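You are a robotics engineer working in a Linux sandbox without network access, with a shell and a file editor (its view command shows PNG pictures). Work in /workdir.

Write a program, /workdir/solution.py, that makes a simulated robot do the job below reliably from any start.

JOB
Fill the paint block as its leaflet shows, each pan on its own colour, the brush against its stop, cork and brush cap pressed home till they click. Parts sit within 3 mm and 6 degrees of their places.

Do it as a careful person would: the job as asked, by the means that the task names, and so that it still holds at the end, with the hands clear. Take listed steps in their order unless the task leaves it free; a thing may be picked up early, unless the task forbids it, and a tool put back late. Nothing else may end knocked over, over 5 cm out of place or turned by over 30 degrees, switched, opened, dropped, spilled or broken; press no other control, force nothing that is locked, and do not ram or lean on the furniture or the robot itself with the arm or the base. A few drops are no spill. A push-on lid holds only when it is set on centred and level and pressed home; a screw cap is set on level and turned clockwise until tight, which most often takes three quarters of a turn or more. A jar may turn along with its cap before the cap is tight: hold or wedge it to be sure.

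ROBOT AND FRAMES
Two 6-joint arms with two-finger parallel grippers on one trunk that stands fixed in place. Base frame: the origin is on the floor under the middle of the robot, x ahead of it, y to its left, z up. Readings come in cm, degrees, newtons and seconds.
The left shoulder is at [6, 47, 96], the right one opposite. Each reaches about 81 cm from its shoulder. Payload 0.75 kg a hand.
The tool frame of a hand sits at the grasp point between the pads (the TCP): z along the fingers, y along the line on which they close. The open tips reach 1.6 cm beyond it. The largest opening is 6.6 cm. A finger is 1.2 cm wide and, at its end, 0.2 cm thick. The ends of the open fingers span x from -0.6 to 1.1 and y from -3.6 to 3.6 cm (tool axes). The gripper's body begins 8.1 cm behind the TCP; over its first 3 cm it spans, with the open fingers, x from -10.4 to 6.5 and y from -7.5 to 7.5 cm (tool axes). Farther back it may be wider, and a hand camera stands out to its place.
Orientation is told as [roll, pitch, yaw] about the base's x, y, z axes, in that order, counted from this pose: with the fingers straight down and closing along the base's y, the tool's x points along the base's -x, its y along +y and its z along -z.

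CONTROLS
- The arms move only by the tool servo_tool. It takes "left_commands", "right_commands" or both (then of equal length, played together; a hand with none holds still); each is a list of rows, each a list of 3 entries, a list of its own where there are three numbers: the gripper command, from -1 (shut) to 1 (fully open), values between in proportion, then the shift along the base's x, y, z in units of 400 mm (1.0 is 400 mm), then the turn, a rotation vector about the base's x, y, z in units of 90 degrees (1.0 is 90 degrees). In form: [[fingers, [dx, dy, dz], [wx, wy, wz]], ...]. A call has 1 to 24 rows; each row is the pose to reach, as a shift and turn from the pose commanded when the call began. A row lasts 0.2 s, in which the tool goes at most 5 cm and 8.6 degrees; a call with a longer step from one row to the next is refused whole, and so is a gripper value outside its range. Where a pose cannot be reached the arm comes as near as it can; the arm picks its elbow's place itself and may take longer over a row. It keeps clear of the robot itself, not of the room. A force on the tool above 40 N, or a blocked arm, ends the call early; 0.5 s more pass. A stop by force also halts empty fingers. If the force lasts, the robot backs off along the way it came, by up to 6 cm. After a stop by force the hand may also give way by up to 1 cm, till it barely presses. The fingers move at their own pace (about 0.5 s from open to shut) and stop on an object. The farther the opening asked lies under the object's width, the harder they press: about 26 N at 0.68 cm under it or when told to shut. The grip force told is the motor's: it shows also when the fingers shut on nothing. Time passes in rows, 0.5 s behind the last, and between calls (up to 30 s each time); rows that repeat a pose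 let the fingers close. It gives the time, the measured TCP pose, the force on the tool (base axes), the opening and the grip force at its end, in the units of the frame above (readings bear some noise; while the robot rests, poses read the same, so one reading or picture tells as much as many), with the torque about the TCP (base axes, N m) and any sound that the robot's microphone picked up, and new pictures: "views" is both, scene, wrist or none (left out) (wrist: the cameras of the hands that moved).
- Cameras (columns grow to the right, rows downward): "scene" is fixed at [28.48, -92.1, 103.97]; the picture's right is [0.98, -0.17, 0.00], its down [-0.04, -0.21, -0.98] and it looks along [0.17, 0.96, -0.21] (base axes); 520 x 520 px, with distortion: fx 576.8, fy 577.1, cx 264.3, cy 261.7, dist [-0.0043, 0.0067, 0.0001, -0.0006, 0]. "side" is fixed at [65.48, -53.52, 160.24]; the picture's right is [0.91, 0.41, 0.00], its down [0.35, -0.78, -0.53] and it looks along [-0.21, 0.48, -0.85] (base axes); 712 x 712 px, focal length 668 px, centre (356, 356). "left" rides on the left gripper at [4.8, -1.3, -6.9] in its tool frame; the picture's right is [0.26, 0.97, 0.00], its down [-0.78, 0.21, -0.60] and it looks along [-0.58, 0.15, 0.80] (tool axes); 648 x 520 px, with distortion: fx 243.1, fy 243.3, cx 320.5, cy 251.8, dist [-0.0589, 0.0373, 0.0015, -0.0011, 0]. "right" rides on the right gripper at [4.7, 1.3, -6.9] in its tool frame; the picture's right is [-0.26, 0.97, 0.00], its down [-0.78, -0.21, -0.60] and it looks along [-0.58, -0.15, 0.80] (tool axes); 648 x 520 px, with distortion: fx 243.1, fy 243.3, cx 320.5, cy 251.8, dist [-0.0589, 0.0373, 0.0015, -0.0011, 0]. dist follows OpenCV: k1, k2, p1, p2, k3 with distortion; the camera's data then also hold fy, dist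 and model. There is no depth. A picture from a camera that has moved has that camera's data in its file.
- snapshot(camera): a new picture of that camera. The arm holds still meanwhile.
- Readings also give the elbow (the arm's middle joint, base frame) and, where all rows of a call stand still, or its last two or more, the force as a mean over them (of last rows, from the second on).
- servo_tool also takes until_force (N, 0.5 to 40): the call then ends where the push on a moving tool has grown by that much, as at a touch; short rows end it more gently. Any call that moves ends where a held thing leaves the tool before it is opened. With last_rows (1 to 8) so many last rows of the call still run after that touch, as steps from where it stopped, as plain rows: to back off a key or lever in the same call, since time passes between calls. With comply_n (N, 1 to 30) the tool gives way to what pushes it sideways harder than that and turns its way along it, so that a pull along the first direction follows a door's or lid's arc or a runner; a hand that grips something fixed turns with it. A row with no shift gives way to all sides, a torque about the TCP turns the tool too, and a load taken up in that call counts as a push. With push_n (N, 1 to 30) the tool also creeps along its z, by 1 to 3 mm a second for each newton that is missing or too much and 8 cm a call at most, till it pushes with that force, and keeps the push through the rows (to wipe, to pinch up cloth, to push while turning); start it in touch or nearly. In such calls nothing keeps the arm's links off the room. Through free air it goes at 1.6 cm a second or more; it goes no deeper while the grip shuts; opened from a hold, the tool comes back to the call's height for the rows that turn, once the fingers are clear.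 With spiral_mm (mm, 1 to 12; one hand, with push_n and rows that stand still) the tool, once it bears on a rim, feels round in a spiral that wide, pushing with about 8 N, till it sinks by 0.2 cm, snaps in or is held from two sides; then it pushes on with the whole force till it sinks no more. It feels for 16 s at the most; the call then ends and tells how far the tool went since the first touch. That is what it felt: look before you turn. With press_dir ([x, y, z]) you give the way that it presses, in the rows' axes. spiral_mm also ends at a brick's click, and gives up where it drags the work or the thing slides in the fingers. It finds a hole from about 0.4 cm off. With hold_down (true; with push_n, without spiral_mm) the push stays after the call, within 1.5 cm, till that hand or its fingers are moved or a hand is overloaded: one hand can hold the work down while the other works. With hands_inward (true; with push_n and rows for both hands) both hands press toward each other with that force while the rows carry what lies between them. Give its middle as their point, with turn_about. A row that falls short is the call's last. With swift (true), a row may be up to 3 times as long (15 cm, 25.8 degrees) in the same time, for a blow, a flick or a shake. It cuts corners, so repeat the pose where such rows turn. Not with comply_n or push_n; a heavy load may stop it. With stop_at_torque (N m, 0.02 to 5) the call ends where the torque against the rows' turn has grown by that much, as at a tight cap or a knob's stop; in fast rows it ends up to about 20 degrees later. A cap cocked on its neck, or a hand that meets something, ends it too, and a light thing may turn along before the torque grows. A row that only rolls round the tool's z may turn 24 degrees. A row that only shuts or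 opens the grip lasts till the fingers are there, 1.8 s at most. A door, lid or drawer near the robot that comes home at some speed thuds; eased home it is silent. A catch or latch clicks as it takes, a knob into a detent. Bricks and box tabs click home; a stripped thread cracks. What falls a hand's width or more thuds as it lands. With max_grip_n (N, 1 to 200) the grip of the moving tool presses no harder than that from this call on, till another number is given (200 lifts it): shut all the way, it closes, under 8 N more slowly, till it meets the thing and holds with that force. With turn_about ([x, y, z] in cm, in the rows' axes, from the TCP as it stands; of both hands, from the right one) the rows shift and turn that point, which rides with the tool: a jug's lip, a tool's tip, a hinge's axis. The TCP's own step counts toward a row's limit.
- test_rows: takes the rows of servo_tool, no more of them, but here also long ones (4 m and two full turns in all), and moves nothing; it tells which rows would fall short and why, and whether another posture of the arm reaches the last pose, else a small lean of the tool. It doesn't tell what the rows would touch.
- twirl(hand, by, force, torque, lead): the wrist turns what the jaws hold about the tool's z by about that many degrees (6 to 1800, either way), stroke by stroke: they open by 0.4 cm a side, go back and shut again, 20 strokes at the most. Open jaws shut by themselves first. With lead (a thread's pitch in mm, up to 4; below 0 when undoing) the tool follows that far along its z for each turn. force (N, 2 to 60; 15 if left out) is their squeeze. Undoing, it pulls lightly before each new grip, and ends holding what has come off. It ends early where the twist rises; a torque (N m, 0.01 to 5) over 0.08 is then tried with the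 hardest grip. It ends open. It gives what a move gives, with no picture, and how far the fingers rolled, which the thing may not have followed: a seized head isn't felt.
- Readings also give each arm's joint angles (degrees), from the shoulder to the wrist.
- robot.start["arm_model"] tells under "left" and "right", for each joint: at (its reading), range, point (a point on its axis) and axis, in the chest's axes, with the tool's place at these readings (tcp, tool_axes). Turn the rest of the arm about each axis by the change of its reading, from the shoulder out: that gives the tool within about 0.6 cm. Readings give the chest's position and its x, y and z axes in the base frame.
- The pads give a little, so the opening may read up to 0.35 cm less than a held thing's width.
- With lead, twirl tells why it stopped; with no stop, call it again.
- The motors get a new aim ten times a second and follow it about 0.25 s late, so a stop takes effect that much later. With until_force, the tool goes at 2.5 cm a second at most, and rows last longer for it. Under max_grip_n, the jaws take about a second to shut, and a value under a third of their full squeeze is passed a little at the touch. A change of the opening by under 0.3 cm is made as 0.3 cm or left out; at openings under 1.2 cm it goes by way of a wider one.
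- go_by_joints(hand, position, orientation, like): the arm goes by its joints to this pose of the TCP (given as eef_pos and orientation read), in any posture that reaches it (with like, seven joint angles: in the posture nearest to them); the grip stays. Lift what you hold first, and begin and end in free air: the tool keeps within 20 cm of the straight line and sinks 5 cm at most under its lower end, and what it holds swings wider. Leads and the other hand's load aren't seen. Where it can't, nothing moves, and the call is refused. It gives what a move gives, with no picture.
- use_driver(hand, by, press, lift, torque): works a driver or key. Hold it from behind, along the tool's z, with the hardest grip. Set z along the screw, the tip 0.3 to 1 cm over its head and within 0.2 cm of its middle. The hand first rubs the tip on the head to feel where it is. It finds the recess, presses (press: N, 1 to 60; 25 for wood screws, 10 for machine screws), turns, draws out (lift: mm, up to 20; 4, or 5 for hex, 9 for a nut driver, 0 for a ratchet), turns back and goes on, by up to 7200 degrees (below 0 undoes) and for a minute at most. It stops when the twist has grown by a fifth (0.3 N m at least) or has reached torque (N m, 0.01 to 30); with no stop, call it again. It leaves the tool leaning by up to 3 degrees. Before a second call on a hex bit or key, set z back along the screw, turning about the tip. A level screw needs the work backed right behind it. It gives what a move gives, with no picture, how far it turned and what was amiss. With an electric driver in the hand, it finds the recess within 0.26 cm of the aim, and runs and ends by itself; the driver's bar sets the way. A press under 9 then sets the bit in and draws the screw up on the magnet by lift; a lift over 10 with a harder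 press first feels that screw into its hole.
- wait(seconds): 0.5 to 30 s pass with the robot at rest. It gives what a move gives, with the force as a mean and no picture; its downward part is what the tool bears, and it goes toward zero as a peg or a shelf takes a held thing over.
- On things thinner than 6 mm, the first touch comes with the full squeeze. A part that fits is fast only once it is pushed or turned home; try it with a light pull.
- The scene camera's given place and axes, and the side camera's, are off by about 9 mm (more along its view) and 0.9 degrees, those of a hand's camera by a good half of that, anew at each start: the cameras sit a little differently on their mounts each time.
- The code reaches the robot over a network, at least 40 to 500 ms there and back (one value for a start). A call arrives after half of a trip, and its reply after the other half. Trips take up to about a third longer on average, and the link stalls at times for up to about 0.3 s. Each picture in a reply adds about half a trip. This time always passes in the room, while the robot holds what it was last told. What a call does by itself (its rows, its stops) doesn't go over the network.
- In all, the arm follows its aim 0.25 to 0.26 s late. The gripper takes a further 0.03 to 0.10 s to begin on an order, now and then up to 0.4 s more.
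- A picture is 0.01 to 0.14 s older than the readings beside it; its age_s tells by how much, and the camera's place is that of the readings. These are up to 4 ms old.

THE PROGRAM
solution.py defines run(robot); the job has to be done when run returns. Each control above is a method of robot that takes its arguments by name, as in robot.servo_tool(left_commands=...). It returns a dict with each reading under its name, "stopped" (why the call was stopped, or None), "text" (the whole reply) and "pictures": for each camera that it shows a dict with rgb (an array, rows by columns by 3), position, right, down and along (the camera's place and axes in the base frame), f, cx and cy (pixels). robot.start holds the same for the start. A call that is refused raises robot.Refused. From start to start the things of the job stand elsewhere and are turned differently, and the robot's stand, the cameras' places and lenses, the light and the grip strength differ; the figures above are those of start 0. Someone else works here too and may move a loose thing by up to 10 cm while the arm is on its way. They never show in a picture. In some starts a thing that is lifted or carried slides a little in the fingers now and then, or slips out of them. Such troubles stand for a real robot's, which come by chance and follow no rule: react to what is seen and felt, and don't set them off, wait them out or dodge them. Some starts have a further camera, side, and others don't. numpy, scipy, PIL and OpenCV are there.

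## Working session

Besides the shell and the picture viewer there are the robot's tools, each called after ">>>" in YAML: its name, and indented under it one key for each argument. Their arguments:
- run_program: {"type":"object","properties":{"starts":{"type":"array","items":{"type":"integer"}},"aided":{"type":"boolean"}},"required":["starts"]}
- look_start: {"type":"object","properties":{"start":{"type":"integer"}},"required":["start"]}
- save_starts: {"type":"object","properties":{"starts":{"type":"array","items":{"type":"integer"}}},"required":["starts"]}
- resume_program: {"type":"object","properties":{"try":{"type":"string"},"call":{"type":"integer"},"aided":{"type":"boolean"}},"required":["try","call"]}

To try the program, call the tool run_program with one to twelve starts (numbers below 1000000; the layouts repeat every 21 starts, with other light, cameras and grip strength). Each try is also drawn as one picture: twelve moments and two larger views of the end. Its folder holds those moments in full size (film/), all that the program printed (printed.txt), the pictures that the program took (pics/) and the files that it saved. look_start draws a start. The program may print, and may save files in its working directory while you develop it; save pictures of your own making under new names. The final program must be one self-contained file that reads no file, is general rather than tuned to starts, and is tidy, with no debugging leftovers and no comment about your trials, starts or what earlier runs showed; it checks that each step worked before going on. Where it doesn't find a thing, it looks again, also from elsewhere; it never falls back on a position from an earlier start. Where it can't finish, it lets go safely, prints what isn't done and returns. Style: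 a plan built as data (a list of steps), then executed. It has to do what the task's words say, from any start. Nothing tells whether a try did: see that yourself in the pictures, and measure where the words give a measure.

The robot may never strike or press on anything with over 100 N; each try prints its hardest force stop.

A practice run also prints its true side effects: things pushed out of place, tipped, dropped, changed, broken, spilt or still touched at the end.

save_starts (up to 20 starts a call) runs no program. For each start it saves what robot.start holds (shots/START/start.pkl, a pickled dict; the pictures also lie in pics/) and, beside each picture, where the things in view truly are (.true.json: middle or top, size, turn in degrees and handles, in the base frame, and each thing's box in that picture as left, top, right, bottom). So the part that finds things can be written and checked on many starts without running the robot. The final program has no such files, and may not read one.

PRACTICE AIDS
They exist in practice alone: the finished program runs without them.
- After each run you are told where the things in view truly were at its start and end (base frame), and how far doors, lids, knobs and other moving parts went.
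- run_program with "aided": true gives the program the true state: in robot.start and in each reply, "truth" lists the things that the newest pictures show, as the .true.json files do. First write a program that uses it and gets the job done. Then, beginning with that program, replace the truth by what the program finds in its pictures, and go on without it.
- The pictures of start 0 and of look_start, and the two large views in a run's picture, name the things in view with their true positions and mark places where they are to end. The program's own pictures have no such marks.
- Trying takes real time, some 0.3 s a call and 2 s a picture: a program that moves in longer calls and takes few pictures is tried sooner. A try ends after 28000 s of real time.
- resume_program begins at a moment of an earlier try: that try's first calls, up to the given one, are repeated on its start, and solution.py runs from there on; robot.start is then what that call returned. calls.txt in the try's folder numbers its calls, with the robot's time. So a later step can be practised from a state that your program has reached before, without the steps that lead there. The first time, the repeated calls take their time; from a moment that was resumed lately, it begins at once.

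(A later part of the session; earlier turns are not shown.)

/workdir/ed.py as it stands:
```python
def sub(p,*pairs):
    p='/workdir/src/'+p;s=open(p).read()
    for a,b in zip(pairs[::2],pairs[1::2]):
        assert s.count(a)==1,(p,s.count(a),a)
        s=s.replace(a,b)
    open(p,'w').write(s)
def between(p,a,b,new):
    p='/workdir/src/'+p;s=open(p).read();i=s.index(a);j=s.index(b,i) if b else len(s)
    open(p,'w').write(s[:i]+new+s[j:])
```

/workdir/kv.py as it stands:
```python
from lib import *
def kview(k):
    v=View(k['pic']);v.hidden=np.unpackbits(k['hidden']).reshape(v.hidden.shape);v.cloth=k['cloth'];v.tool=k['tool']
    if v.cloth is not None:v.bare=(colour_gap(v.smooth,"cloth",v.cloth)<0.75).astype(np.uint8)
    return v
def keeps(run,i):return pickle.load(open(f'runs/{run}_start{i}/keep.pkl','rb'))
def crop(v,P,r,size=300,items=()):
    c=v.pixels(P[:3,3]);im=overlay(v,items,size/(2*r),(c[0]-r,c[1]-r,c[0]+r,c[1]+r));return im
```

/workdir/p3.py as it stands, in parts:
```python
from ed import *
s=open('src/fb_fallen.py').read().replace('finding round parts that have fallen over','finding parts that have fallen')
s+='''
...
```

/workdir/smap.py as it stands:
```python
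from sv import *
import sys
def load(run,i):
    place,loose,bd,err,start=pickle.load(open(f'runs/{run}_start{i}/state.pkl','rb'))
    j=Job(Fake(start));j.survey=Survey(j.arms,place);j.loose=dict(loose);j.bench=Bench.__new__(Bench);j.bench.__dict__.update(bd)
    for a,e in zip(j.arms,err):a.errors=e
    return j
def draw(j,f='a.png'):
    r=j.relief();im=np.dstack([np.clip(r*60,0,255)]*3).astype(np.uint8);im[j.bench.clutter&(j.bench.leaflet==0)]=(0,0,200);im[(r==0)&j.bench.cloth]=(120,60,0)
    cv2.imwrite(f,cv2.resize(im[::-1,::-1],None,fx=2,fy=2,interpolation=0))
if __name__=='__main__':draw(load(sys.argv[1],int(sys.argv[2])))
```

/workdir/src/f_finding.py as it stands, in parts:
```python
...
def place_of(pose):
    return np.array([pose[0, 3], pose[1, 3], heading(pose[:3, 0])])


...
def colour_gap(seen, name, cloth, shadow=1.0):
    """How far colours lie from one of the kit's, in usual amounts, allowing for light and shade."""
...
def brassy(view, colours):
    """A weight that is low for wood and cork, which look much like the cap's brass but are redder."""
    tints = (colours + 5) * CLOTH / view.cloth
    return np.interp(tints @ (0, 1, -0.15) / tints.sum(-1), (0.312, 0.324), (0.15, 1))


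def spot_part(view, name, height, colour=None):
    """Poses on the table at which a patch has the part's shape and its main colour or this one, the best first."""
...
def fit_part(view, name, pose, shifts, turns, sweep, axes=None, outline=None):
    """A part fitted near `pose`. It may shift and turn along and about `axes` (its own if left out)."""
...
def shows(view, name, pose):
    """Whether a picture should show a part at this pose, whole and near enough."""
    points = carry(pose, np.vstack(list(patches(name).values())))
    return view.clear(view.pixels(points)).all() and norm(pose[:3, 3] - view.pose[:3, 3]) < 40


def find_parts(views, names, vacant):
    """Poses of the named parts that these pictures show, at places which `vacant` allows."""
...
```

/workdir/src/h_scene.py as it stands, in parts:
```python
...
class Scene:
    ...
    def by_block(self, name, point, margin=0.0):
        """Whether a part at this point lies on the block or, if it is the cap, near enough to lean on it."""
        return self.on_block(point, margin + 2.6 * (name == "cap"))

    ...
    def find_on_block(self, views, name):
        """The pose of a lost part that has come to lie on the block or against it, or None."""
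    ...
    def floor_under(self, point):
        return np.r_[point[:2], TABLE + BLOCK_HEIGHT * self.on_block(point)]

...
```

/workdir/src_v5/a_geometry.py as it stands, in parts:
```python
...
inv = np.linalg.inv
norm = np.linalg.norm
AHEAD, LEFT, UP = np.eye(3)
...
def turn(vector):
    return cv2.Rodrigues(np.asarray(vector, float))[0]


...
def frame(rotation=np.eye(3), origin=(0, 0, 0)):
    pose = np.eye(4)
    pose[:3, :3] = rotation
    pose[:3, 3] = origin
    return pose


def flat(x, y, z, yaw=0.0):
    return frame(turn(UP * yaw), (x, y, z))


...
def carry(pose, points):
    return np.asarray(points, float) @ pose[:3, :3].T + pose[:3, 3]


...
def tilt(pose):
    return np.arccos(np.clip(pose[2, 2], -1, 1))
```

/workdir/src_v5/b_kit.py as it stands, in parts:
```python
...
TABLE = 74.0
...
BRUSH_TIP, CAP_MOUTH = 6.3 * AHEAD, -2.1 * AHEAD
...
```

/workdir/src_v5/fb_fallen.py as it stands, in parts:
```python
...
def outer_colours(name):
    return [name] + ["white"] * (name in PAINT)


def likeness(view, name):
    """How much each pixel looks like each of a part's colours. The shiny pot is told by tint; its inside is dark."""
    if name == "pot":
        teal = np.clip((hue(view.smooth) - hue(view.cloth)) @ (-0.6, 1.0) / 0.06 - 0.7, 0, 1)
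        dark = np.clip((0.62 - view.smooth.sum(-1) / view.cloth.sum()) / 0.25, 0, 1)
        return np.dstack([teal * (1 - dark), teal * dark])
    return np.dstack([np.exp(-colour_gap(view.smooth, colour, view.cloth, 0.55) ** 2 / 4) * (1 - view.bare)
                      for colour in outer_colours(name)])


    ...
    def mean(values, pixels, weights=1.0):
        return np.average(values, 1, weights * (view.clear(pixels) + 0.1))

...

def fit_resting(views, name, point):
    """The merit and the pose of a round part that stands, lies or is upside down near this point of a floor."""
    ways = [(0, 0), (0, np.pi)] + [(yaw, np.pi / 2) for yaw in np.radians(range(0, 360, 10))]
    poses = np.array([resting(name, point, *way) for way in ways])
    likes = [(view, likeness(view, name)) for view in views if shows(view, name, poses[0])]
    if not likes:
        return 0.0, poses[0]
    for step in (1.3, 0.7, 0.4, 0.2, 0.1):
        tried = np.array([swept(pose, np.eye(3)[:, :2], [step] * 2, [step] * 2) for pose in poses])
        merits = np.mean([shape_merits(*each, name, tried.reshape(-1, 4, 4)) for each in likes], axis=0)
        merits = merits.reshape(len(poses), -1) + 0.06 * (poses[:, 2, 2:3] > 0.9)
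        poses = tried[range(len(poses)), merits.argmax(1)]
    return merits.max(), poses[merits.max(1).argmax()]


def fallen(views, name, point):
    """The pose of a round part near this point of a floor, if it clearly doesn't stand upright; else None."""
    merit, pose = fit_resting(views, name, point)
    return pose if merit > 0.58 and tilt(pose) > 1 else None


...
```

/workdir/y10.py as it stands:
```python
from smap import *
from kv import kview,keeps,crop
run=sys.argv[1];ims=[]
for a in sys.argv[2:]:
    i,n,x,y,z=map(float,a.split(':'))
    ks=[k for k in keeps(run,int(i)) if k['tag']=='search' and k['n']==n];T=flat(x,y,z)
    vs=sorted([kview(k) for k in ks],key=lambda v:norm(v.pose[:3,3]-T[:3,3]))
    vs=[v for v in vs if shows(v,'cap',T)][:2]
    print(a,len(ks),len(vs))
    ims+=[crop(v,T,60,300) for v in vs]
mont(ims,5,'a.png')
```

```bash
cd /workdir && python - <<'EOF'
from ed import *
sub('fb_fallen.py','''    return np.dstack([np.exp(-colour_gap(view.smooth, colour, view.cloth, 0.55) ** 2 / 4) * (1 - view.bare)
                      for colour in outer_colours(name)])
''','''    weight = (1 - view.bare) * (brassy(view, view.smooth) if name == "cap" else 1)
    return np.dstack([np.exp(-colour_gap(view.smooth, colour, view.cloth, 0.55) ** 2 / 4) * weight
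                      for colour in outer_colours(name)])
''',"0.06 * (poses[:, 2, 2:3] > 0.9)",'0.06 * as_usual(name, poses)[:, None]',
'''def fit_resting(''','''def as_usual(name, poses):
    """Whether a part stands upright or, if it is the cap, lies on its side."""
    return abs(poses[..., 2, 2]) < 0.5 if name == "cap" else poses[..., 2, 2] > 0.5


def fit_resting(''',
'''if it clearly doesn't stand upright; else None."""''','''if it clearly doesn't rest as usual; else None."""''',
"merit > 0.58 and tilt(pose) > 1","merit > 0.58 and not as_usual(name, pose)")
EOF
cat > z7.py <<'EOF'
from smap import *
from kv import kview,keeps,crop
for run in sys.argv[2:]:
  for i in list(range(10))[int(sys.argv[1])::2]:
    try:K=keeps(run,i);j=load(run,i)
    except Exception as e:continue
    groups={}
    for k in K:
        if k['tag']=='search' and k['cloth'] is not None:groups.setdefault(k['n'],[]).append(k)
    cnt=0
    for n,ks in groups.items():
        tr=[k['truth'][0] for k in ks if k.get('truth')]
        if not tr:continue
        T=np.array(tr[0]['centre']);up=tr[0]['tilt']>60 if tr[0]['tilt'] is not None else None
        cnt+=1
        if cnt>22:break
        j.survey.place=place_of(ks[0]['block']);j.seated={'dish','black','blue','brown','brush'};j.loose={};j.lost={'cap':None}
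        vs=[kview(k) for k in ks]
        P=find_parts(vs,['cap'],lambda n,p:norm(p[:2]-T[:2])<4 and not j.by_block(n,p)).get('cap');how='cloth'
        if P is None:P=j.find_on_block(vs,'cap');how='block'
        if P is None:P=flat(*T);how='none '
        t=time.time();m,Q=fit_resting(vs,'cap',j.floor_under(P[:3,3]))
        print(run,i,n,len(vs),'T',carry(inv(j.block),T).round(1),'tilt',tr[0]['tilt'],how,round(norm(P[:2,3]-T[:2]),1),'->',round(m,2),'STANDS' if not as_usual('cap',Q) else 'lies',round(norm(carry(Q,2.1*UP)[:2]-T[:2]),1),round(time.time()-t,1),flush=True)
EOF
(timeout 570 python z7.py 0 033 > z7a.txt & timeout 570 python z7.py 1 033 > z7b.txt; wait); cat z7a.txt z7b.txt
```

```text
033 0 64 1 T [22.3  9.7 -1. ] tilt 90 none  0.0 -> 0.0 STANDS 0.0 0.0
033 0 141 2 T [ 8.6 -6.8  0.6] tilt 90 block 0.8 -> 0.55 lies 0.8 0.3
033 0 166 2 T [ 4.9 -2.4  1.4] tilt 125 block 0.9 -> 0.6 lies 1.1 0.3
033 0 191 2 T [14.7 -3.6 -1. ] tilt 90 cloth 0.8 -> 0.49 lies 0.6 0.1
033 0 195 4 T [14.7 -3.6 -1. ] tilt 90 cloth 0.8 -> 0.6 lies 1.2 0.1
033 0 219 2 T [10.4 -4.2  0.2] tilt 128 block 0.8 -> 0.56 lies 1.2 0.3
033 0 245 2 T [10.6 -4.9  0.5] tilt 180 none  0.0 -> 0.21 lies 2.0 0.3
033 0 249 4 T [10.6 -4.9  0.5] tilt 180 none  0.0 -> 0.23 STANDS 0.3 0.1
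033 0 254 4 T [10.6 -4.9  0.5] tilt 180 none  0.0 -> 0.36 lies 2.5 0.1
033 0 258 4 T [10.6 -4.9  0.5] tilt 180 none  0.0 -> 0.43 lies 3.3 0.1
033 0 263 4 T [10.6 -4.9  0.5] tilt 180 none  0.0 -> 0.36 lies 2.0 0.3
033 0 264 1 T [10.5 -4.9  0.5] tilt 180 none  0.0 -> 0.38 lies 2.4 0.1
033 0 266 2 T [10.5 -4.9  0.5] tilt 180 none  0.0 -> 0.27 STANDS 1.1 0.2
033 0 270 4 T [10.5 -4.9  0.5] tilt 180 none  0.0 -> 0.2 lies 1.7 0.1
033 0 275 4 T [10.5 -4.9  0.5] tilt 180 none  0.0 -> 0.37 lies 2.5 0.1
033 0 279 4 T [10.5 -4.9  0.5] tilt 180 none  0.0 -> 0.45 lies 3.3 0.1
033 0 284 4 T [10.5 -4.9  0.5] tilt 180 none  0.0 -> 0.35 lies 2.0 0.3
033 0 285 1 T [10.5 -4.9  0.5] tilt 180 none  0.0 -> 0.39 lies 1.6 0.1
033 0 287 2 T [10.5 -4.9  0.5] tilt 180 none  0.0 -> 0.27 STANDS 1.0 0.3
033 0 291 4 T [10.5 -4.9  0.5] tilt 180 none  0.0 -> 0.21 STANDS 0.2 0.1
033 0 296 4 T [10.5 -4.9  0.5] tilt 180 none  0.0 -> 0.39 lies 2.7 0.2
033 0 300 4 T [10.5 -4.9  0.5] tilt 180 none  0.0 -> 0.32 lies 2.8 0.2
033 2 106 2 T [ 6.7 -1.3  1.1] tilt 113 block 0.3 -> 0.55 lies 0.5 0.3
033 2 129 2 T [10.7 -6.8  0.2] tilt 130 block 0.3 -> 0.45 lies 0.6 0.2
033 2 152 2 T [ 6.9 -1.8  1.1] tilt 68 block 0.8 -> 0.48 lies 0.7 0.3
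033 2 155 1 T [ 6.9 -1.8  1.1] tilt 68 block 0.1 -> 0.65 lies 0.1 0.1
033 2 197 8 T [14.3 -8.9 -1. ] tilt 89 none  0.0 -> 0.5 lies 0.5 0.1
033 2 216 1 T [14.3 -8.9 -1. ] tilt 89 none  0.0 -> 0.0 STANDS 0.0 0.0
033 2 219 2 T [14.3 -8.9 -1. ] tilt 89 cloth 0.3 -> 0.52 lies 0.1 0.1
033 2 223 4 T [14.3 -8.9 -1. ] tilt 89 none  0.0 -> 0.51 lies 0.4 0.1
033 2 228 4 T [14.3 -8.9 -1. ] tilt 89 none  0.0 -> 0.0 STANDS 0.0 0.0
033 2 232 4 T [14.3 -8.9 -1. ] tilt 89 none  0.0 -> 0.0 STANDS 0.0 0.0
033 2 237 4 T [14.3 -8.9 -1. ] tilt 89 cloth 0.2 -> 0.43 lies 0.6 0.3
033 2 252 2 T [ 7.1 -5.6  0.7] tilt 90 block 0.3 -> 0.53 lies 0.4 0.2
033 4 117 2 T [ 5.2 -1.2  1.4] tilt 125 block 0.3 -> 0.68 lies 0.4 0.2
033 4 142 2 T [11.7 -3.8 -0.2] tilt 115 block 0.2 -> 0.55 lies 0.4 0.3
033 4 167 2 T [ 5.2 -4.6  0.7] tilt 90 block 0.2 -> 0.47 lies 0.3 0.3
033 4 192 2 T [ 5.  -1.8  1.4] tilt 126 block 0.3 -> 0.46 lies 0.5 0.3
033 4 218 2 T [11.5 -5.9  0.5] tilt 180 none  0.0 -> 0.18 STANDS 0.9 0.3
033 4 222 4 T [11.5 -5.9  0.5] tilt 180 none  0.0 -> 0.24 lies 1.6 0.2
033 4 227 4 T [11.5 -5.9  0.5] tilt 180 none  0.0 -> 0.42 lies 1.8 0.2
033 4 231 4 T [11.5 -5.9  0.5] tilt 180 none  0.0 -> 0.49 lies 2.4 0.2
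033 4 236 4 T [11.5 -5.9  0.5] tilt 180 block 1.6 -> 0.31 lies 2.1 0.4
033 4 237 1 T [11.4 -6.1  0.5] tilt 180 none  0.0 -> 0.35 STANDS 0.4 0.1
033 4 239 2 T [11.4 -6.1  0.5] tilt 180 none  0.0 -> 0.29 lies 1.6 0.3
033 4 243 4 T [11.4 -6.1  0.5] tilt 180 none  0.0 -> 0.25 lies 1.6 0.1
033 4 248 4 T [11.4 -6.1  0.5] tilt 180 none  0.0 -> 0.39 lies 1.7 0.1
033 4 252 4 T [11.4 -6.1  0.5] tilt 180 none  0.0 -> 0.48 lies 2.4 0.1
033 4 257 4 T [11.4 -6.1  0.5] tilt 180 block 1.7 -> 0.31 STANDS 0.3 0.4
033 4 258 1 T [11.4 -5.9  0.5] tilt 180 none  0.0 -> 0.39 lies 1.7 0.1
033 4 260 2 T [11.4 -5.9  0.5] tilt 180 block 1.2 -> 0.29 lies 1.9 0.3
033 4 261 1 T [11.5 -6.   0.5] tilt 180 none  0.0 -> 0.21 lies 2.9 0.2
033 4 263 2 T [11.5 -6.   0.5] tilt 180 none  0.0 -> 0.25 lies 1.8 0.3
033 4 267 4 T [11.5 -6.   0.5] tilt 180 none  0.0 -> 0.25 STANDS 0.4 0.2
033 4 272 4 T [11.5 -6.   0.5] tilt 180 none  0.0 -> 0.41 lies 1.9 0.2
033 4 276 4 T [11.5 -6.   0.5] tilt 180 none  0.0 -> 0.47 lies 2.3 0.1
033 6 123 2 T [ 6.  -4.8  0.6] tilt 90 block 0.2 -> 0.47 lies 0.0 0.3
033 6 150 2 T [6.5 0.  1.7] tilt 90 block 0.1 -> 0.6 lies 0.4 0.3
033 6 176 2 T [11.5 -4.1 -0.1] tilt 118 block 0.2 -> 0.61 lies 0.2 0.3
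033 6 201 2 T [ 4.7 -4.6  1.1] tilt 104 block 0.2 -> 0.52 lies 0.1 0.3
033 6 232 2 T [ 6.3 -1.9  1.1] tilt 113 block 0.2 -> 0.69 lies 0.1 0.3
033 8 114 2 T [32.7 -4.  -1. ] tilt 90 cloth 0.4 -> 0.0 STANDS 0.4 0.0
033 8 151 2 T [ 3.3 -4.8  0.6] tilt 90 block 0.3 -> 0.47 lies 0.2 0.3
033 8 176 2 T [ 4.2 -4.5  1.1] tilt 104 block 0.2 -> 0.56 lies 0.2 0.3
033 8 199 2 T [ 18.6 -11.7  -1. ] tilt 89 none  0.0 -> 0.54 lies 0.4 0.1
033 8 203 4 T [ 18.6 -11.7  -1. ] tilt 89 none  0.0 -> 0.57 lies 0.1 0.1
033 8 218 1 T [ 18.4 -11.8  -1. ] tilt 89 cloth 0.2 -> 0.53 lies 0.2 0.1
033 8 221 2 T [ 18.4 -11.8  -1. ] tilt 89 cloth 0.3 -> 0.46 lies 0.6 0.1
033 8 225 4 T [ 18.4 -11.8  -1. ] tilt 89 cloth 0.2 -> 0.59 lies 0.1 0.1
033 8 230 4 T [ 18.4 -11.8  -1. ] tilt 89 none  0.0 -> 0.0 STANDS 0.0 0.0
033 8 234 4 T [ 18.4 -11.8  -1. ] tilt 89 none  0.0 -> 0.0 STANDS 0.0 0.0
033 8 239 4 T [ 18.4 -11.8  -1. ] tilt 89 cloth 0.4 -> 0.49 lies 0.2 0.3
033 8 251 8 T [ 18.6 -11.7  -1. ] tilt 89 none  0.0 -> 0.55 lies 0.1 0.1
033 8 253 2 T [ 18.6 -11.7  -1. ] tilt 89 cloth 0.3 -> 0.46 lies 0.6 0.2
033 8 257 4 T [ 18.6 -11.7  -1. ] tilt 89 none  0.0 -> 0.56 lies 0.1 0.2
033 8 262 4 T [ 18.6 -11.7  -1. ] tilt 89 none  0.0 -> 0.0 STANDS 0.0 0.0
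033 8 266 4 T [ 18.6 -11.7  -1. ] tilt 89 none  0.0 -> 0.0 STANDS 0.0 0.0
033 8 271 4 T [ 18.6 -11.7  -1. ] tilt 89 cloth 0.4 -> 0.48 lies 0.5 0.3
033 8 275 2 T [ 18.6 -11.7  -1. ] tilt 89 cloth 0.3 -> 0.46 lies 0.6 0.1
033 8 279 4 T [ 18.6 -11.7  -1. ] tilt 89 cloth 0.3 -> 0.59 lies 0.1 0.1
033 8 284 4 T [ 18.6 -11.7  -1. ] tilt 89 none  0.0 -> 0.0 STANDS 0.0 0.0
033 8 288 4 T [ 18.6 -11.7  -1. ] tilt 89 none  0.0 -> 0.0 STANDS 0.0 0.0
033 8 293 4 T [ 18.6 -11.7  -1. ] tilt 89 cloth 0.4 -> 0.51 lies 0.1 0.2
033 1 102 2 T [16.9  5.4 -0.9] tilt 90 cloth 0.5 -> 0.49 lies 0.8 0.3
033 1 114 2 T [12.3 -3.  -0.9] tilt 90 block 0.4 -> 0.52 lies 0.5 0.1
033 1 137 2 T [12.6 -8.5 -0.9] tilt 90 block 0.5 -> 0.5 lies 0.5 0.1
033 1 151 2 T [ 7.4 -5.3  0.7] tilt 90 block 0.3 -> 0.48 lies 0.3 0.3
033 1 173 2 T [14.4 -0.2 -1. ] tilt 90 cloth 0.2 -> 0.44 lies 0.1 0.1
033 1 193 2 T [15.2  5.  -0.9] tilt 90 cloth 0.4 -> 0.46 lies 0.5 0.2
033 1 215 8 T [11.5 -4.1 -0.9] tilt 90 block 0.4 -> 0.49 lies 0.7 0.3
033 1 231 2 T [11.5 -4.  -0.9] tilt 90 block 0.3 -> 0.48 lies 0.5 0.1
033 3 29 1 T [17.5 -1.6 -1. ] tilt 90 none  0.0 -> 0.0 STANDS 0.0 0.0
033 3 32 2 T [17.5 -1.6 -1. ] tilt 90 cloth 0.2 -> 0.0 STANDS 0.2 0.0
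033 3 108 2 T [7.1 5.2 0.3] tilt 78 block 0.3 -> 0.45 lies 0.3 0.2
033 3 133 2 T [3.2 0.4 1.7] tilt 88 block 0.1 -> 0.51 lies 0.4 0.3
033 3 158 2 T [ 3.5 -4.8  0.6] tilt 90 block 0.2 -> 0.49 lies 0.3 0.2
033 3 209 8 T [ 7.4 -5.9  0.7] tilt 90 block 0.4 -> 0.43 lies 0.4 0.3
033 3 219 2 T [13.6 -6.  -0.2] tilt 113 cloth 0.0 -> 0.5 lies 0.2 0.1
033 3 220 1 T [13.5 -6.  -0.2] tilt 113 none  0.0 -> 0.27 lies 1.6 0.1
033 3 242 8 T [12.2 -4.  -0.9] tilt 90 block 0.2 -> 0.56 lies 0.4 0.3
033 3 267 2 T [ 5.  -4.   0.6] tilt 90 block 0.2 -> 0.46 lies 0.1 0.2
033 5 123 2 T [9.  4.7 0.6] tilt 90 block 0.4 -> 0.47 lies 0.2 0.3
033 5 146 2 T [ 5.5 -1.7  1.1] tilt 116 block 0.4 -> 0.53 lies 0.4 0.3
033 5 170 2 T [ 5.9 -1.9  1.1] tilt 116 block 0.3 -> 0.56 lies 0.1 0.3
033 5 194 2 T [10.8 -0.5  0.5] tilt 180 none  0.0 -> 0.14 lies 2.1 0.3
033 5 198 4 T [10.8 -0.5  0.5] tilt 180 none  0.0 -> 0.35 lies 1.7 0.3
033 5 203 4 T [10.8 -0.5  0.5] tilt 180 none  0.0 -> 0.31 STANDS 0.9 0.1
033 5 207 4 T [10.8 -0.5  0.5] tilt 180 none  0.0 -> 0.0 STANDS 0.0 0.0
033 5 212 4 T [10.8 -0.5  0.5] tilt 180 block 1.6 -> 0.31 lies 2.0 0.3
033 5 230 2 T [10.6 -0.3  0.5] tilt 180 none  0.0 -> 0.16 lies 1.4 0.3
033 5 234 4 T [10.6 -0.3  0.5] tilt 180 none  0.0 -> 0.37 lies 1.6 0.3
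033 5 239 4 T [10.6 -0.3  0.5] tilt 180 none  0.0 -> 0.36 lies 2.5 0.1
033 5 243 4 T [10.6 -0.3  0.5] tilt 180 none  0.0 -> 0.0 STANDS 0.0 0.0
033 5 248 4 T [10.6 -0.3  0.5] tilt 180 block 2.1 -> 0.32 lies 2.0 0.2
033 5 249 1 T [10.5 -0.5  0.5] tilt 180 none  0.0 -> 0.3 STANDS 0.5 0.1
033 5 251 2 T [10.5 -0.5  0.5] tilt 180 none  0.0 -> 0.25 lies 1.3 0.3
033 5 255 4 T [10.5 -0.5  0.5] tilt 180 none  0.0 -> 0.35 lies 1.6 0.3
033 5 260 4 T [10.5 -0.5  0.5] tilt 180 none  0.0 -> 0.41 lies 2.6 0.1
033 5 264 4 T [10.5 -0.5  0.5] tilt 180 none  0.0 -> 0.0 STANDS 0.0 0.0
033 5 269 4 T [10.5 -0.5  0.5] tilt 180 block 2.1 -> 0.32 lies 2.1 0.3
033 5 271 1 T [10.6 -0.4  0.5] tilt 180 none  0.0 -> 0.5 STANDS 1.3 0.2
033 5 273 2 T [10.6 -0.4  0.5] tilt 180 none  0.0 -> 0.26 lies 1.3 0.3
033 5 277 4 T [10.6 -0.4  0.5] tilt 180 none  0.0 -> 0.38 lies 1.5 0.3
033 7 151 2 T [ 6.3 -4.8  0.7] tilt 90 block 0.3 -> 0.49 lies 0.4 0.3
033 7 176 2 T [ 6.1 -1.   1.2] tilt 117 block 0.3 -> 0.59 lies 0.5 0.3
033 7 200 2 T [ 6.4 -6.3  1.1] tilt 102 block 0.4 -> 0.51 lies 0.6 0.3
033 7 227 2 T [ 6.6 -0.3  1.7] tilt 90 block 0.4 -> 0.58 lies 0.9 0.3
033 7 253 2 T [11.1 -4.3  0.2] tilt 128 block 0.3 -> 0.52 lies 0.7 0.3
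033 9 116 2 T [11.  -0.3  0. ] tilt 122 block 0.5 -> 0.51 lies 0.7 0.3
033 9 140 2 T [ 8.3 -6.2  0.6] tilt 90 block 0.4 -> 0.44 lies 0.5 0.3
033 9 163 2 T [ 4.  -4.1  1.7] tilt 88 block 0.3 -> 0.51 lies 0.8 0.3
033 9 185 2 T [15.3  1.1 -0.9] tilt 90 cloth 0.4 -> 0.52 lies 0.6 0.3
033 9 199 2 T [9.3 2.9 0.6] tilt 90 block 0.5 -> 0.52 lies 0.5 0.3
033 9 222 2 T [ 5.6 -2.2  1.2] tilt 116 block 0.4 -> 0.55 lies 0.7 0.3
```

```bash
cd /workdir && python y10.py 033 4:218:40.4:-7:76.1 4:236:40.4:-7:76.1 4:237:40.4:-7:76.1 5:194:45.3:-12:76.1 5:212:45.3:-12:76.1 5:249:45.3:-12:76.1 0:245:39.6:-7.9:76.1 0:263:39.6:-7.9:76.1 0:264:39.6:-7.9:76.1; sed -n 275,312p src/c_vision.py
```

```text
4:218:40.4:-7:76.1 2 2
4:236:40.4:-7:76.1 4 2
4:237:40.4:-7:76.1 1 1
5:194:45.3:-12:76.1 2 2
5:212:45.3:-12:76.1 4 2
5:249:45.3:-12:76.1 1 1
0:245:39.6:-7.9:76.1 2 2
0:263:39.6:-7.9:76.1 4 2
0:264:39.6:-7.9:76.1 1 1

def dome_edges(x, radius, eye, change, end):
    """The outline of a half ball at x that closes the end (1 or -1) of a rod."""
    sight, radius = unit(eye - x * AHEAD), radius - BLEED * norm(eye - x * AHEAD)
    side, angles = unit(np.cross(AHEAD, sight)), np.linspace(-1.2, 1.2, 10)[:, None]
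    out = np.cos(angles) * end * np.cross(sight, side) + np.sin(angles) * side
    return edges(x * AHEAD + radius * out, np.cross(sight, out), out, change)


# Rods are fitted to tints. There the handle and the cap are greener, and the bristles less green, than all around.

def bristle_outline(eye, density=10):
    return flank_edges([(4.25, 0.42), (4.9, 0.43), (5.5, 0.34), (6.2, 0.12)], eye, GREENER, density)


def brush_outline(eye, capped):
    """The brush, in a frame at its middle with x toward its tip."""
    table = [flank_edges([(-5.65, 0.62), (2.8, 0.67)], eye, -GREENER), dome_edges(-5.8, 0.62, eye, -GREENER, -1)]
    if capped:
        table += [flank_edges([(2.9, 0.64), (6.6, 0.64)], eye, -GREENER), hoop_edges(2.7, 0.65, eye, (1, 0, -1), 10)]
    else:
        table += [bristle_outline(eye, 3), hoop_edges(2.8, 0.5 if eye[0] > 2.8 else 0.65, eye, -GREENER, 8),
                  hoop_edges(4.2, 0.39 if eye[0] > 4.2 else 0.48, eye, (1, -0.5, -0.5), 8)]
    return np.vstack(table)


def cap_outline(eye):
    """The cap, in a frame at its middle with x toward its closed end."""
    table = [flank_edges([(-2.05, 0.65), (1.9, 0.65)], eye, -YELLOWER)] * 2
    for end, radius in ((-1, 0.62), (1, 0.55)):
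        table.append(hoop_edges(2.1 * end, radius, eye, -end * YELLOWER, 10, -1 if end * eye[0] > 2.1 else 1))
    return np.vstack(table)


def part_outline(name, eye):
    if name in BRUSHES:
        return brush_outline(eye, name == CAPPED)
    return cap_outline(eye) if name == "cap" else round_outline(name, eye)
```

View /workdir/a.png

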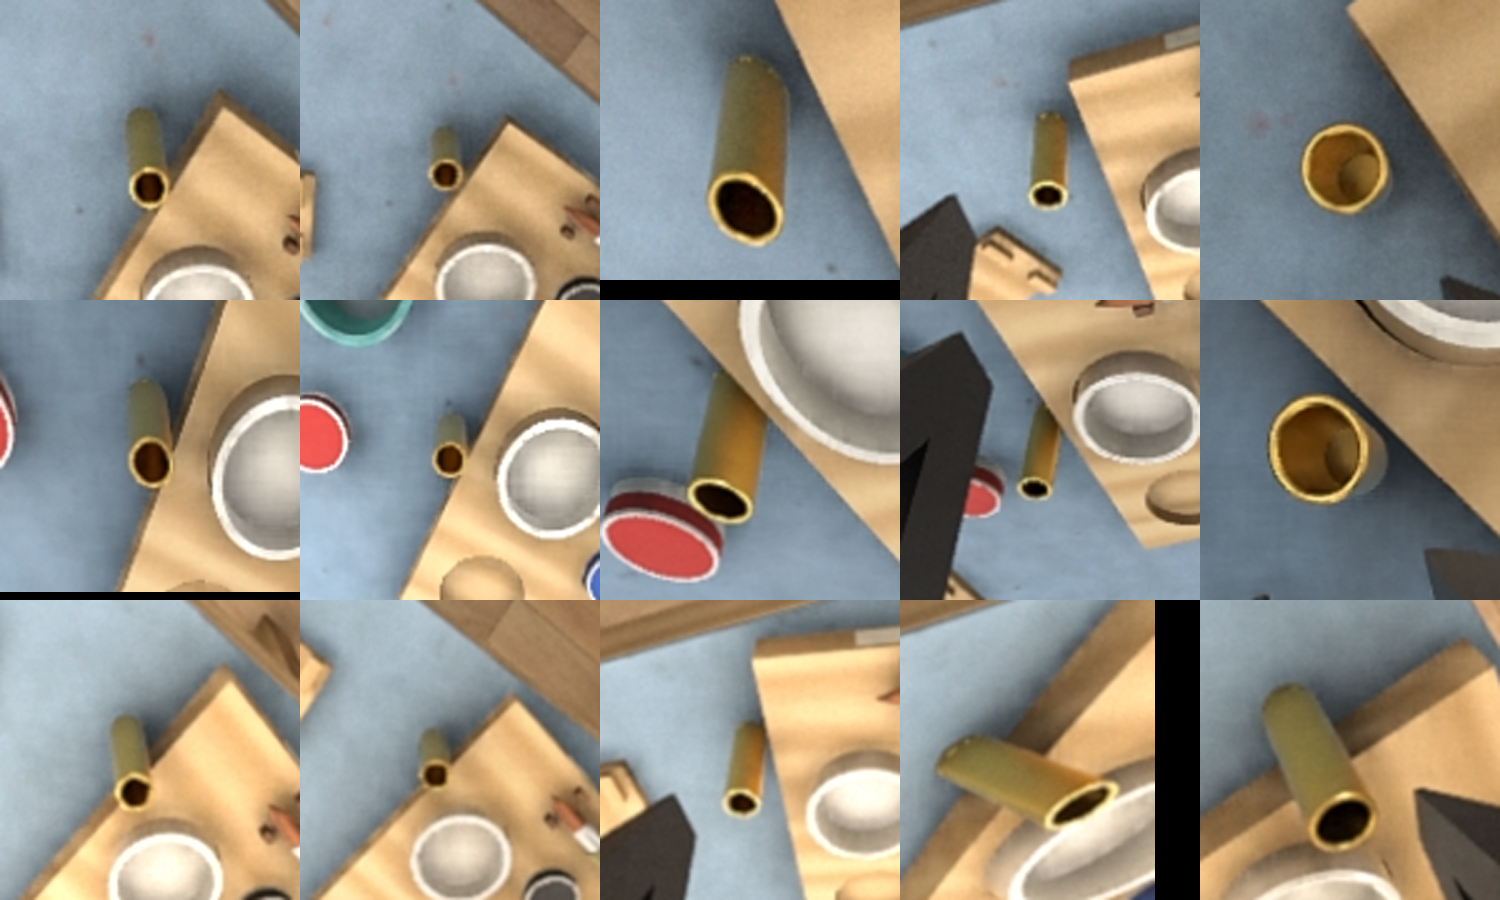

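```bash
cd /workdir && cp src_v5/fb_fallen.py src/fb_fallen.py && cat > z8.py <<'EOF'
from smap import *
from kv import kview,keeps,crop
def fit_on_end(views, point):
    def fit(view, pose, sweep):
        return fit_part(view, "cap", pose, [1, 1, 0.04], [0.01] * 3, [sweep, sweep, 0], np.eye(3))
    start = frame(turn(LEFT * np.pi / 2), point - CAP_MOUTH[0] * UP)
    views = [view for view in views if shows(view, "cap", start)]
    tries = [[fit(view, seed, 0.6) for view in views] for seed in [fit(view, start, 2.4).world for view in views]]
    if not tries:return 0,start,[]
    best = max(tries, key=lambda fits: np.mean([f.share for f in fits]))
    return np.mean([f.share for f in best]), np.mean([f.world for f in best],0),[round(f.share,2) for f in best]
for run in sys.argv[2:]:
  for i in list(range(10))[int(sys.argv[1])::2]:
    try:K=keeps(run,i);j=load(run,i)
    except Exception as e:continue
    groups={}
    for k in K:
        if k['tag']=='search' and k['cloth'] is not None:groups.setdefault(k['n'],[]).append(k)
    cnt=0
    for n,ks in groups.items():
        tr=[k['truth'][0] for k in ks if k.get('truth')]
        if not tr:continue
        T=np.array(tr[0]['centre']);up=tr[0]['tilt']>170 or tr[0]['tilt']<10
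        cnt+=1
        if cnt>14:break
        j.survey.place=place_of(ks[0]['block'])
        vs=[kview(k) for k in ks]
        t=time.time();m,Q,sh=fit_on_end(vs,np.r_[T[:2]+(.9,-.9),j.floor_under(T)[2]])
        if not sh:continue
        sp={c:sum(any(norm(p[:2,3]-T[:2])<2 for p in spot_part(v,'cap',TABLE+2.1,c)) for v in vs) for c in('cap','brush')} if up else ''
        print('UP  ' if up else 'lies',round(m,2),run,i,n,len(vs),carry(inv(j.block),T).round(1),tr[0]['tilt'],'err',round(norm(Q[:2,3]-T[:2]),1),sh,sp,round(time.time()-t,1),flush=True)
EOF
(timeout 570 python z8.py 0 033 > z7a.txt & timeout 570 python z8.py 1 033 > z7b.txt; wait); cat z7a.txt z7b.txt | grep UP;  cat z7a.txt z7b.txt | grep lies | sort -k2 -r | head -25
```

```text
UP   0.76 033 0 245 2 [10.6 -4.9  0.5] 180 err 0.8 [np.float64(0.82), np.float64(0.71)] {'cap': 0, 'brush': 2} 0.4
UP   0.87 033 0 249 4 [10.6 -4.9  0.5] 180 err 0.8 [np.float64(0.87)] {'cap': 0, 'brush': 1} 0.5
UP   0.69 033 0 254 4 [10.6 -4.9  0.5] 180 err 0.8 [np.float64(0.69)] {'cap': 1, 'brush': 0} 0.5
UP   0.84 033 0 263 4 [10.6 -4.9  0.5] 180 err 0.8 [np.float64(0.84), np.float64(0.85), np.float64(0.82)] {'cap': 1, 'brush': 2} 0.8
UP   0.71 033 0 264 1 [10.5 -4.9  0.5] 180 err 0.8 [np.float64(0.71)] {'cap': 1, 'brush': 1} 0.2
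UP   0.81 033 0 266 2 [10.5 -4.9  0.5] 180 err 0.8 [np.float64(0.79), np.float64(0.82)] {'cap': 1, 'brush': 2} 0.4
UP   0.84 033 0 270 4 [10.5 -4.9  0.5] 180 err 0.8 [np.float64(0.84)] {'cap': 0, 'brush': 0} 0.4
UP   0.88 033 4 218 2 [11.5 -5.9  0.5] 180 err 0.3 [np.float64(0.82), np.float64(0.93)] {'cap': 0, 'brush': 1} 0.5
UP   0.88 033 4 222 4 [11.5 -5.9  0.5] 180 err 0.3 [np.float64(0.88)] {'cap': 0, 'brush': 1} 0.6
UP   0.91 033 4 227 4 [11.5 -5.9  0.5] 180 err 0.1 [np.float64(0.91)] {'cap': 1, 'brush': 1} 0.6
UP   0.87 033 4 236 4 [11.5 -5.9  0.5] 180 err 0.3 [np.float64(0.82), np.float64(0.94), np.float64(0.85)] {'cap': 3, 'brush': 3} 1.0
UP   0.88 033 4 237 1 [11.4 -6.1  0.5] 180 err 0.3 [np.float64(0.88)] {'cap': 0, 'brush': 0} 0.2
UP   0.77 033 4 239 2 [11.4 -6.1  0.5] 180 err 0.3 [np.float64(0.75), np.float64(0.79)] {'cap': 1, 'brush': 2} 0.5
UP   0.94 033 4 243 4 [11.4 -6.1  0.5] 180 err 0.3 [np.float64(0.94)] {'cap': 0, 'brush': 1} 0.6
UP   0.91 033 4 248 4 [11.4 -6.1  0.5] 180 err 0.3 [np.float64(0.91)] {'cap': 1, 'brush': 1} 0.5
UP   0.85 033 5 194 2 [10.8 -0.5  0.5] 180 err 0.4 [np.float64(0.79), np.float64(0.91)] {'cap': 0, 'brush': 0} 0.4
UP   0.79 033 5 198 4 [10.8 -0.5  0.5] 180 err 0.1 [np.float64(0.67), np.float64(0.91)] {'cap': 2, 'brush': 2} 0.7
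UP   0.46 033 5 203 4 [10.8 -0.5  0.5] 180 err 0.8 [np.float64(0.46)] {'cap': 1, 'brush': 0} 0.5
UP   0.84 033 5 212 4 [10.8 -0.5  0.5] 180 err 0.4 [np.float64(0.85), np.float64(0.82)] {'cap': 2, 'brush': 1} 0.8
UP   0.81 033 5 230 2 [10.6 -0.3  0.5] 180 err 0.4 [np.float64(0.82), np.float64(0.79)] {'cap': 0, 'brush': 0} 0.5
UP   0.85 033 5 234 4 [10.6 -0.3  0.5] 180 err 0.3 [np.float64(0.69), np.float64(1.0)] {'cap': 2, 'brush': 2} 0.7
UP   0.5 033 5 239 4 [10.6 -0.3  0.5] 180 err 0.9 [np.float64(0.5)] {'cap': 1, 'brush': 0} 0.6
UP   0.76 033 5 248 4 [10.6 -0.3  0.5] 180 err 0.5 [np.float64(0.75), np.float64(0.76)] {'cap': 2, 'brush': 1} 0.8
UP   0.6 033 5 249 1 [10.5 -0.5  0.5] 180 err 0.4 [np.float64(0.6)] {'cap': 0, 'brush': 0} 0.2
lies 0.81 033 0 195 4 [14.7 -3.6 -1. ] 90 err 0.7 [np.float64(0.81)]  0.1
lies 0.8 033 2 106 2 [ 6.7 -1.3  1.1] 113 err 1.2 [np.float64(0.79), np.float64(0.81)]  0.2
lies 0.74 033 1 231 2 [11.5 -4.  -0.9] 90 err 1.4 [np.float64(0.74)]  0.1
lies 0.72 033 1 193 2 [15.2  5.  -0.9] 90 err 0.3 [np.float64(0.68), np.float64(0.76)]  0.2
lies 0.71 033 2 223 4 [14.3 -8.9 -1. ] 89 err 1.0 [np.float64(0.71)]  0.1
lies 0.71 033 2 197 8 [14.3 -8.9 -1. ] 89 err 1.0 [np.float64(0.71)]  0.1
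lies 0.68 033 9 185 2 [15.3  1.1 -0.9] 90 err 0.5 [np.float64(0.69), np.float64(0.68)]  0.2
lies 0.68 033 6 201 2 [ 4.7 -4.6  1.1] 104 err 0.4 [np.float64(0.71), np.float64(0.65)]  0.2
lies 0.66 033 0 191 2 [14.7 -3.6 -1. ] 90 err 1.1 [np.float64(0.66)]  0.1
lies 0.62 033 1 137 2 [12.6 -8.5 -0.9] 90 err 0.6 [np.float64(0.62)]  0.1
lies 0.55 033 1 114 2 [12.3 -3.  -0.9] 90 err 0.9 [np.float64(0.4), np.float64(0.69)]  0.2
lies 0.54 033 1 173 2 [14.4 -0.2 -1. ] 90 err 1.5 [np.float64(0.58), np.float64(0.5)]  0.2
lies 0.51 033 8 199 2 [ 18.6 -11.7  -1. ] 89 err 0.7 [np.float64(0.51)]  0.1
lies 0.51 033 8 151 2 [ 3.3 -4.8  0.6] 90 err 1.9 [np.float64(0.54), np.float64(0.49)]  0.2
lies 0.51 033 3 267 2 [ 5.  -4.   0.6] 90 err 0.4 [np.float64(0.49), np.float64(0.53)]  0.2
lies 0.5 033 3 220 1 [13.5 -6.  -0.2] 113 err 0.7 [np.float64(0.5)]  0.1
lies 0.49 033 8 176 2 [ 4.2 -4.5  1.1] 104 err 0.4 [np.float64(0.44), np.float64(0.53)]  0.2
lies 0.49 033 4 167 2 [ 5.2 -4.6  0.7] 90 err 0.2 [np.float64(0.46), np.float64(0.51)]  0.2
lies 0.49 033 2 252 2 [ 7.1 -5.6  0.7] 90 err 0.1 [np.float64(0.49), np.float64(0.5)]  0.2
lies 0.49 033 2 237 4 [14.3 -8.9 -1. ] 89 err 1.3 [np.float64(0.55), np.float64(0.43)]  0.2
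lies 0.48 033 3 219 2 [13.6 -6.  -0.2] 113 err 1.5 [np.float64(0.47), np.float64(0.49)]  0.2
lies 0.46 033 6 150 2 [6.5 0.  1.7] 90 err 1.4 [np.float64(0.43), np.float64(0.49)]  0.2
lies 0.46 033 4 117 2 [ 5.2 -1.2  1.4] 125 err 1.8 [np.float64(0.34), np.float64(0.57)]  0.2
lies 0.46 033 3 158 2 [ 3.5 -4.8  0.6] 90 err 2.1 [np.float64(0.49), np.float64(0.44)]  0.2
lies 0.46 033 1 215 8 [11.5 -4.1 -0.9] 90 err 1.2 [np.float64(0.25), np.float64(0.68)]  0.2
```

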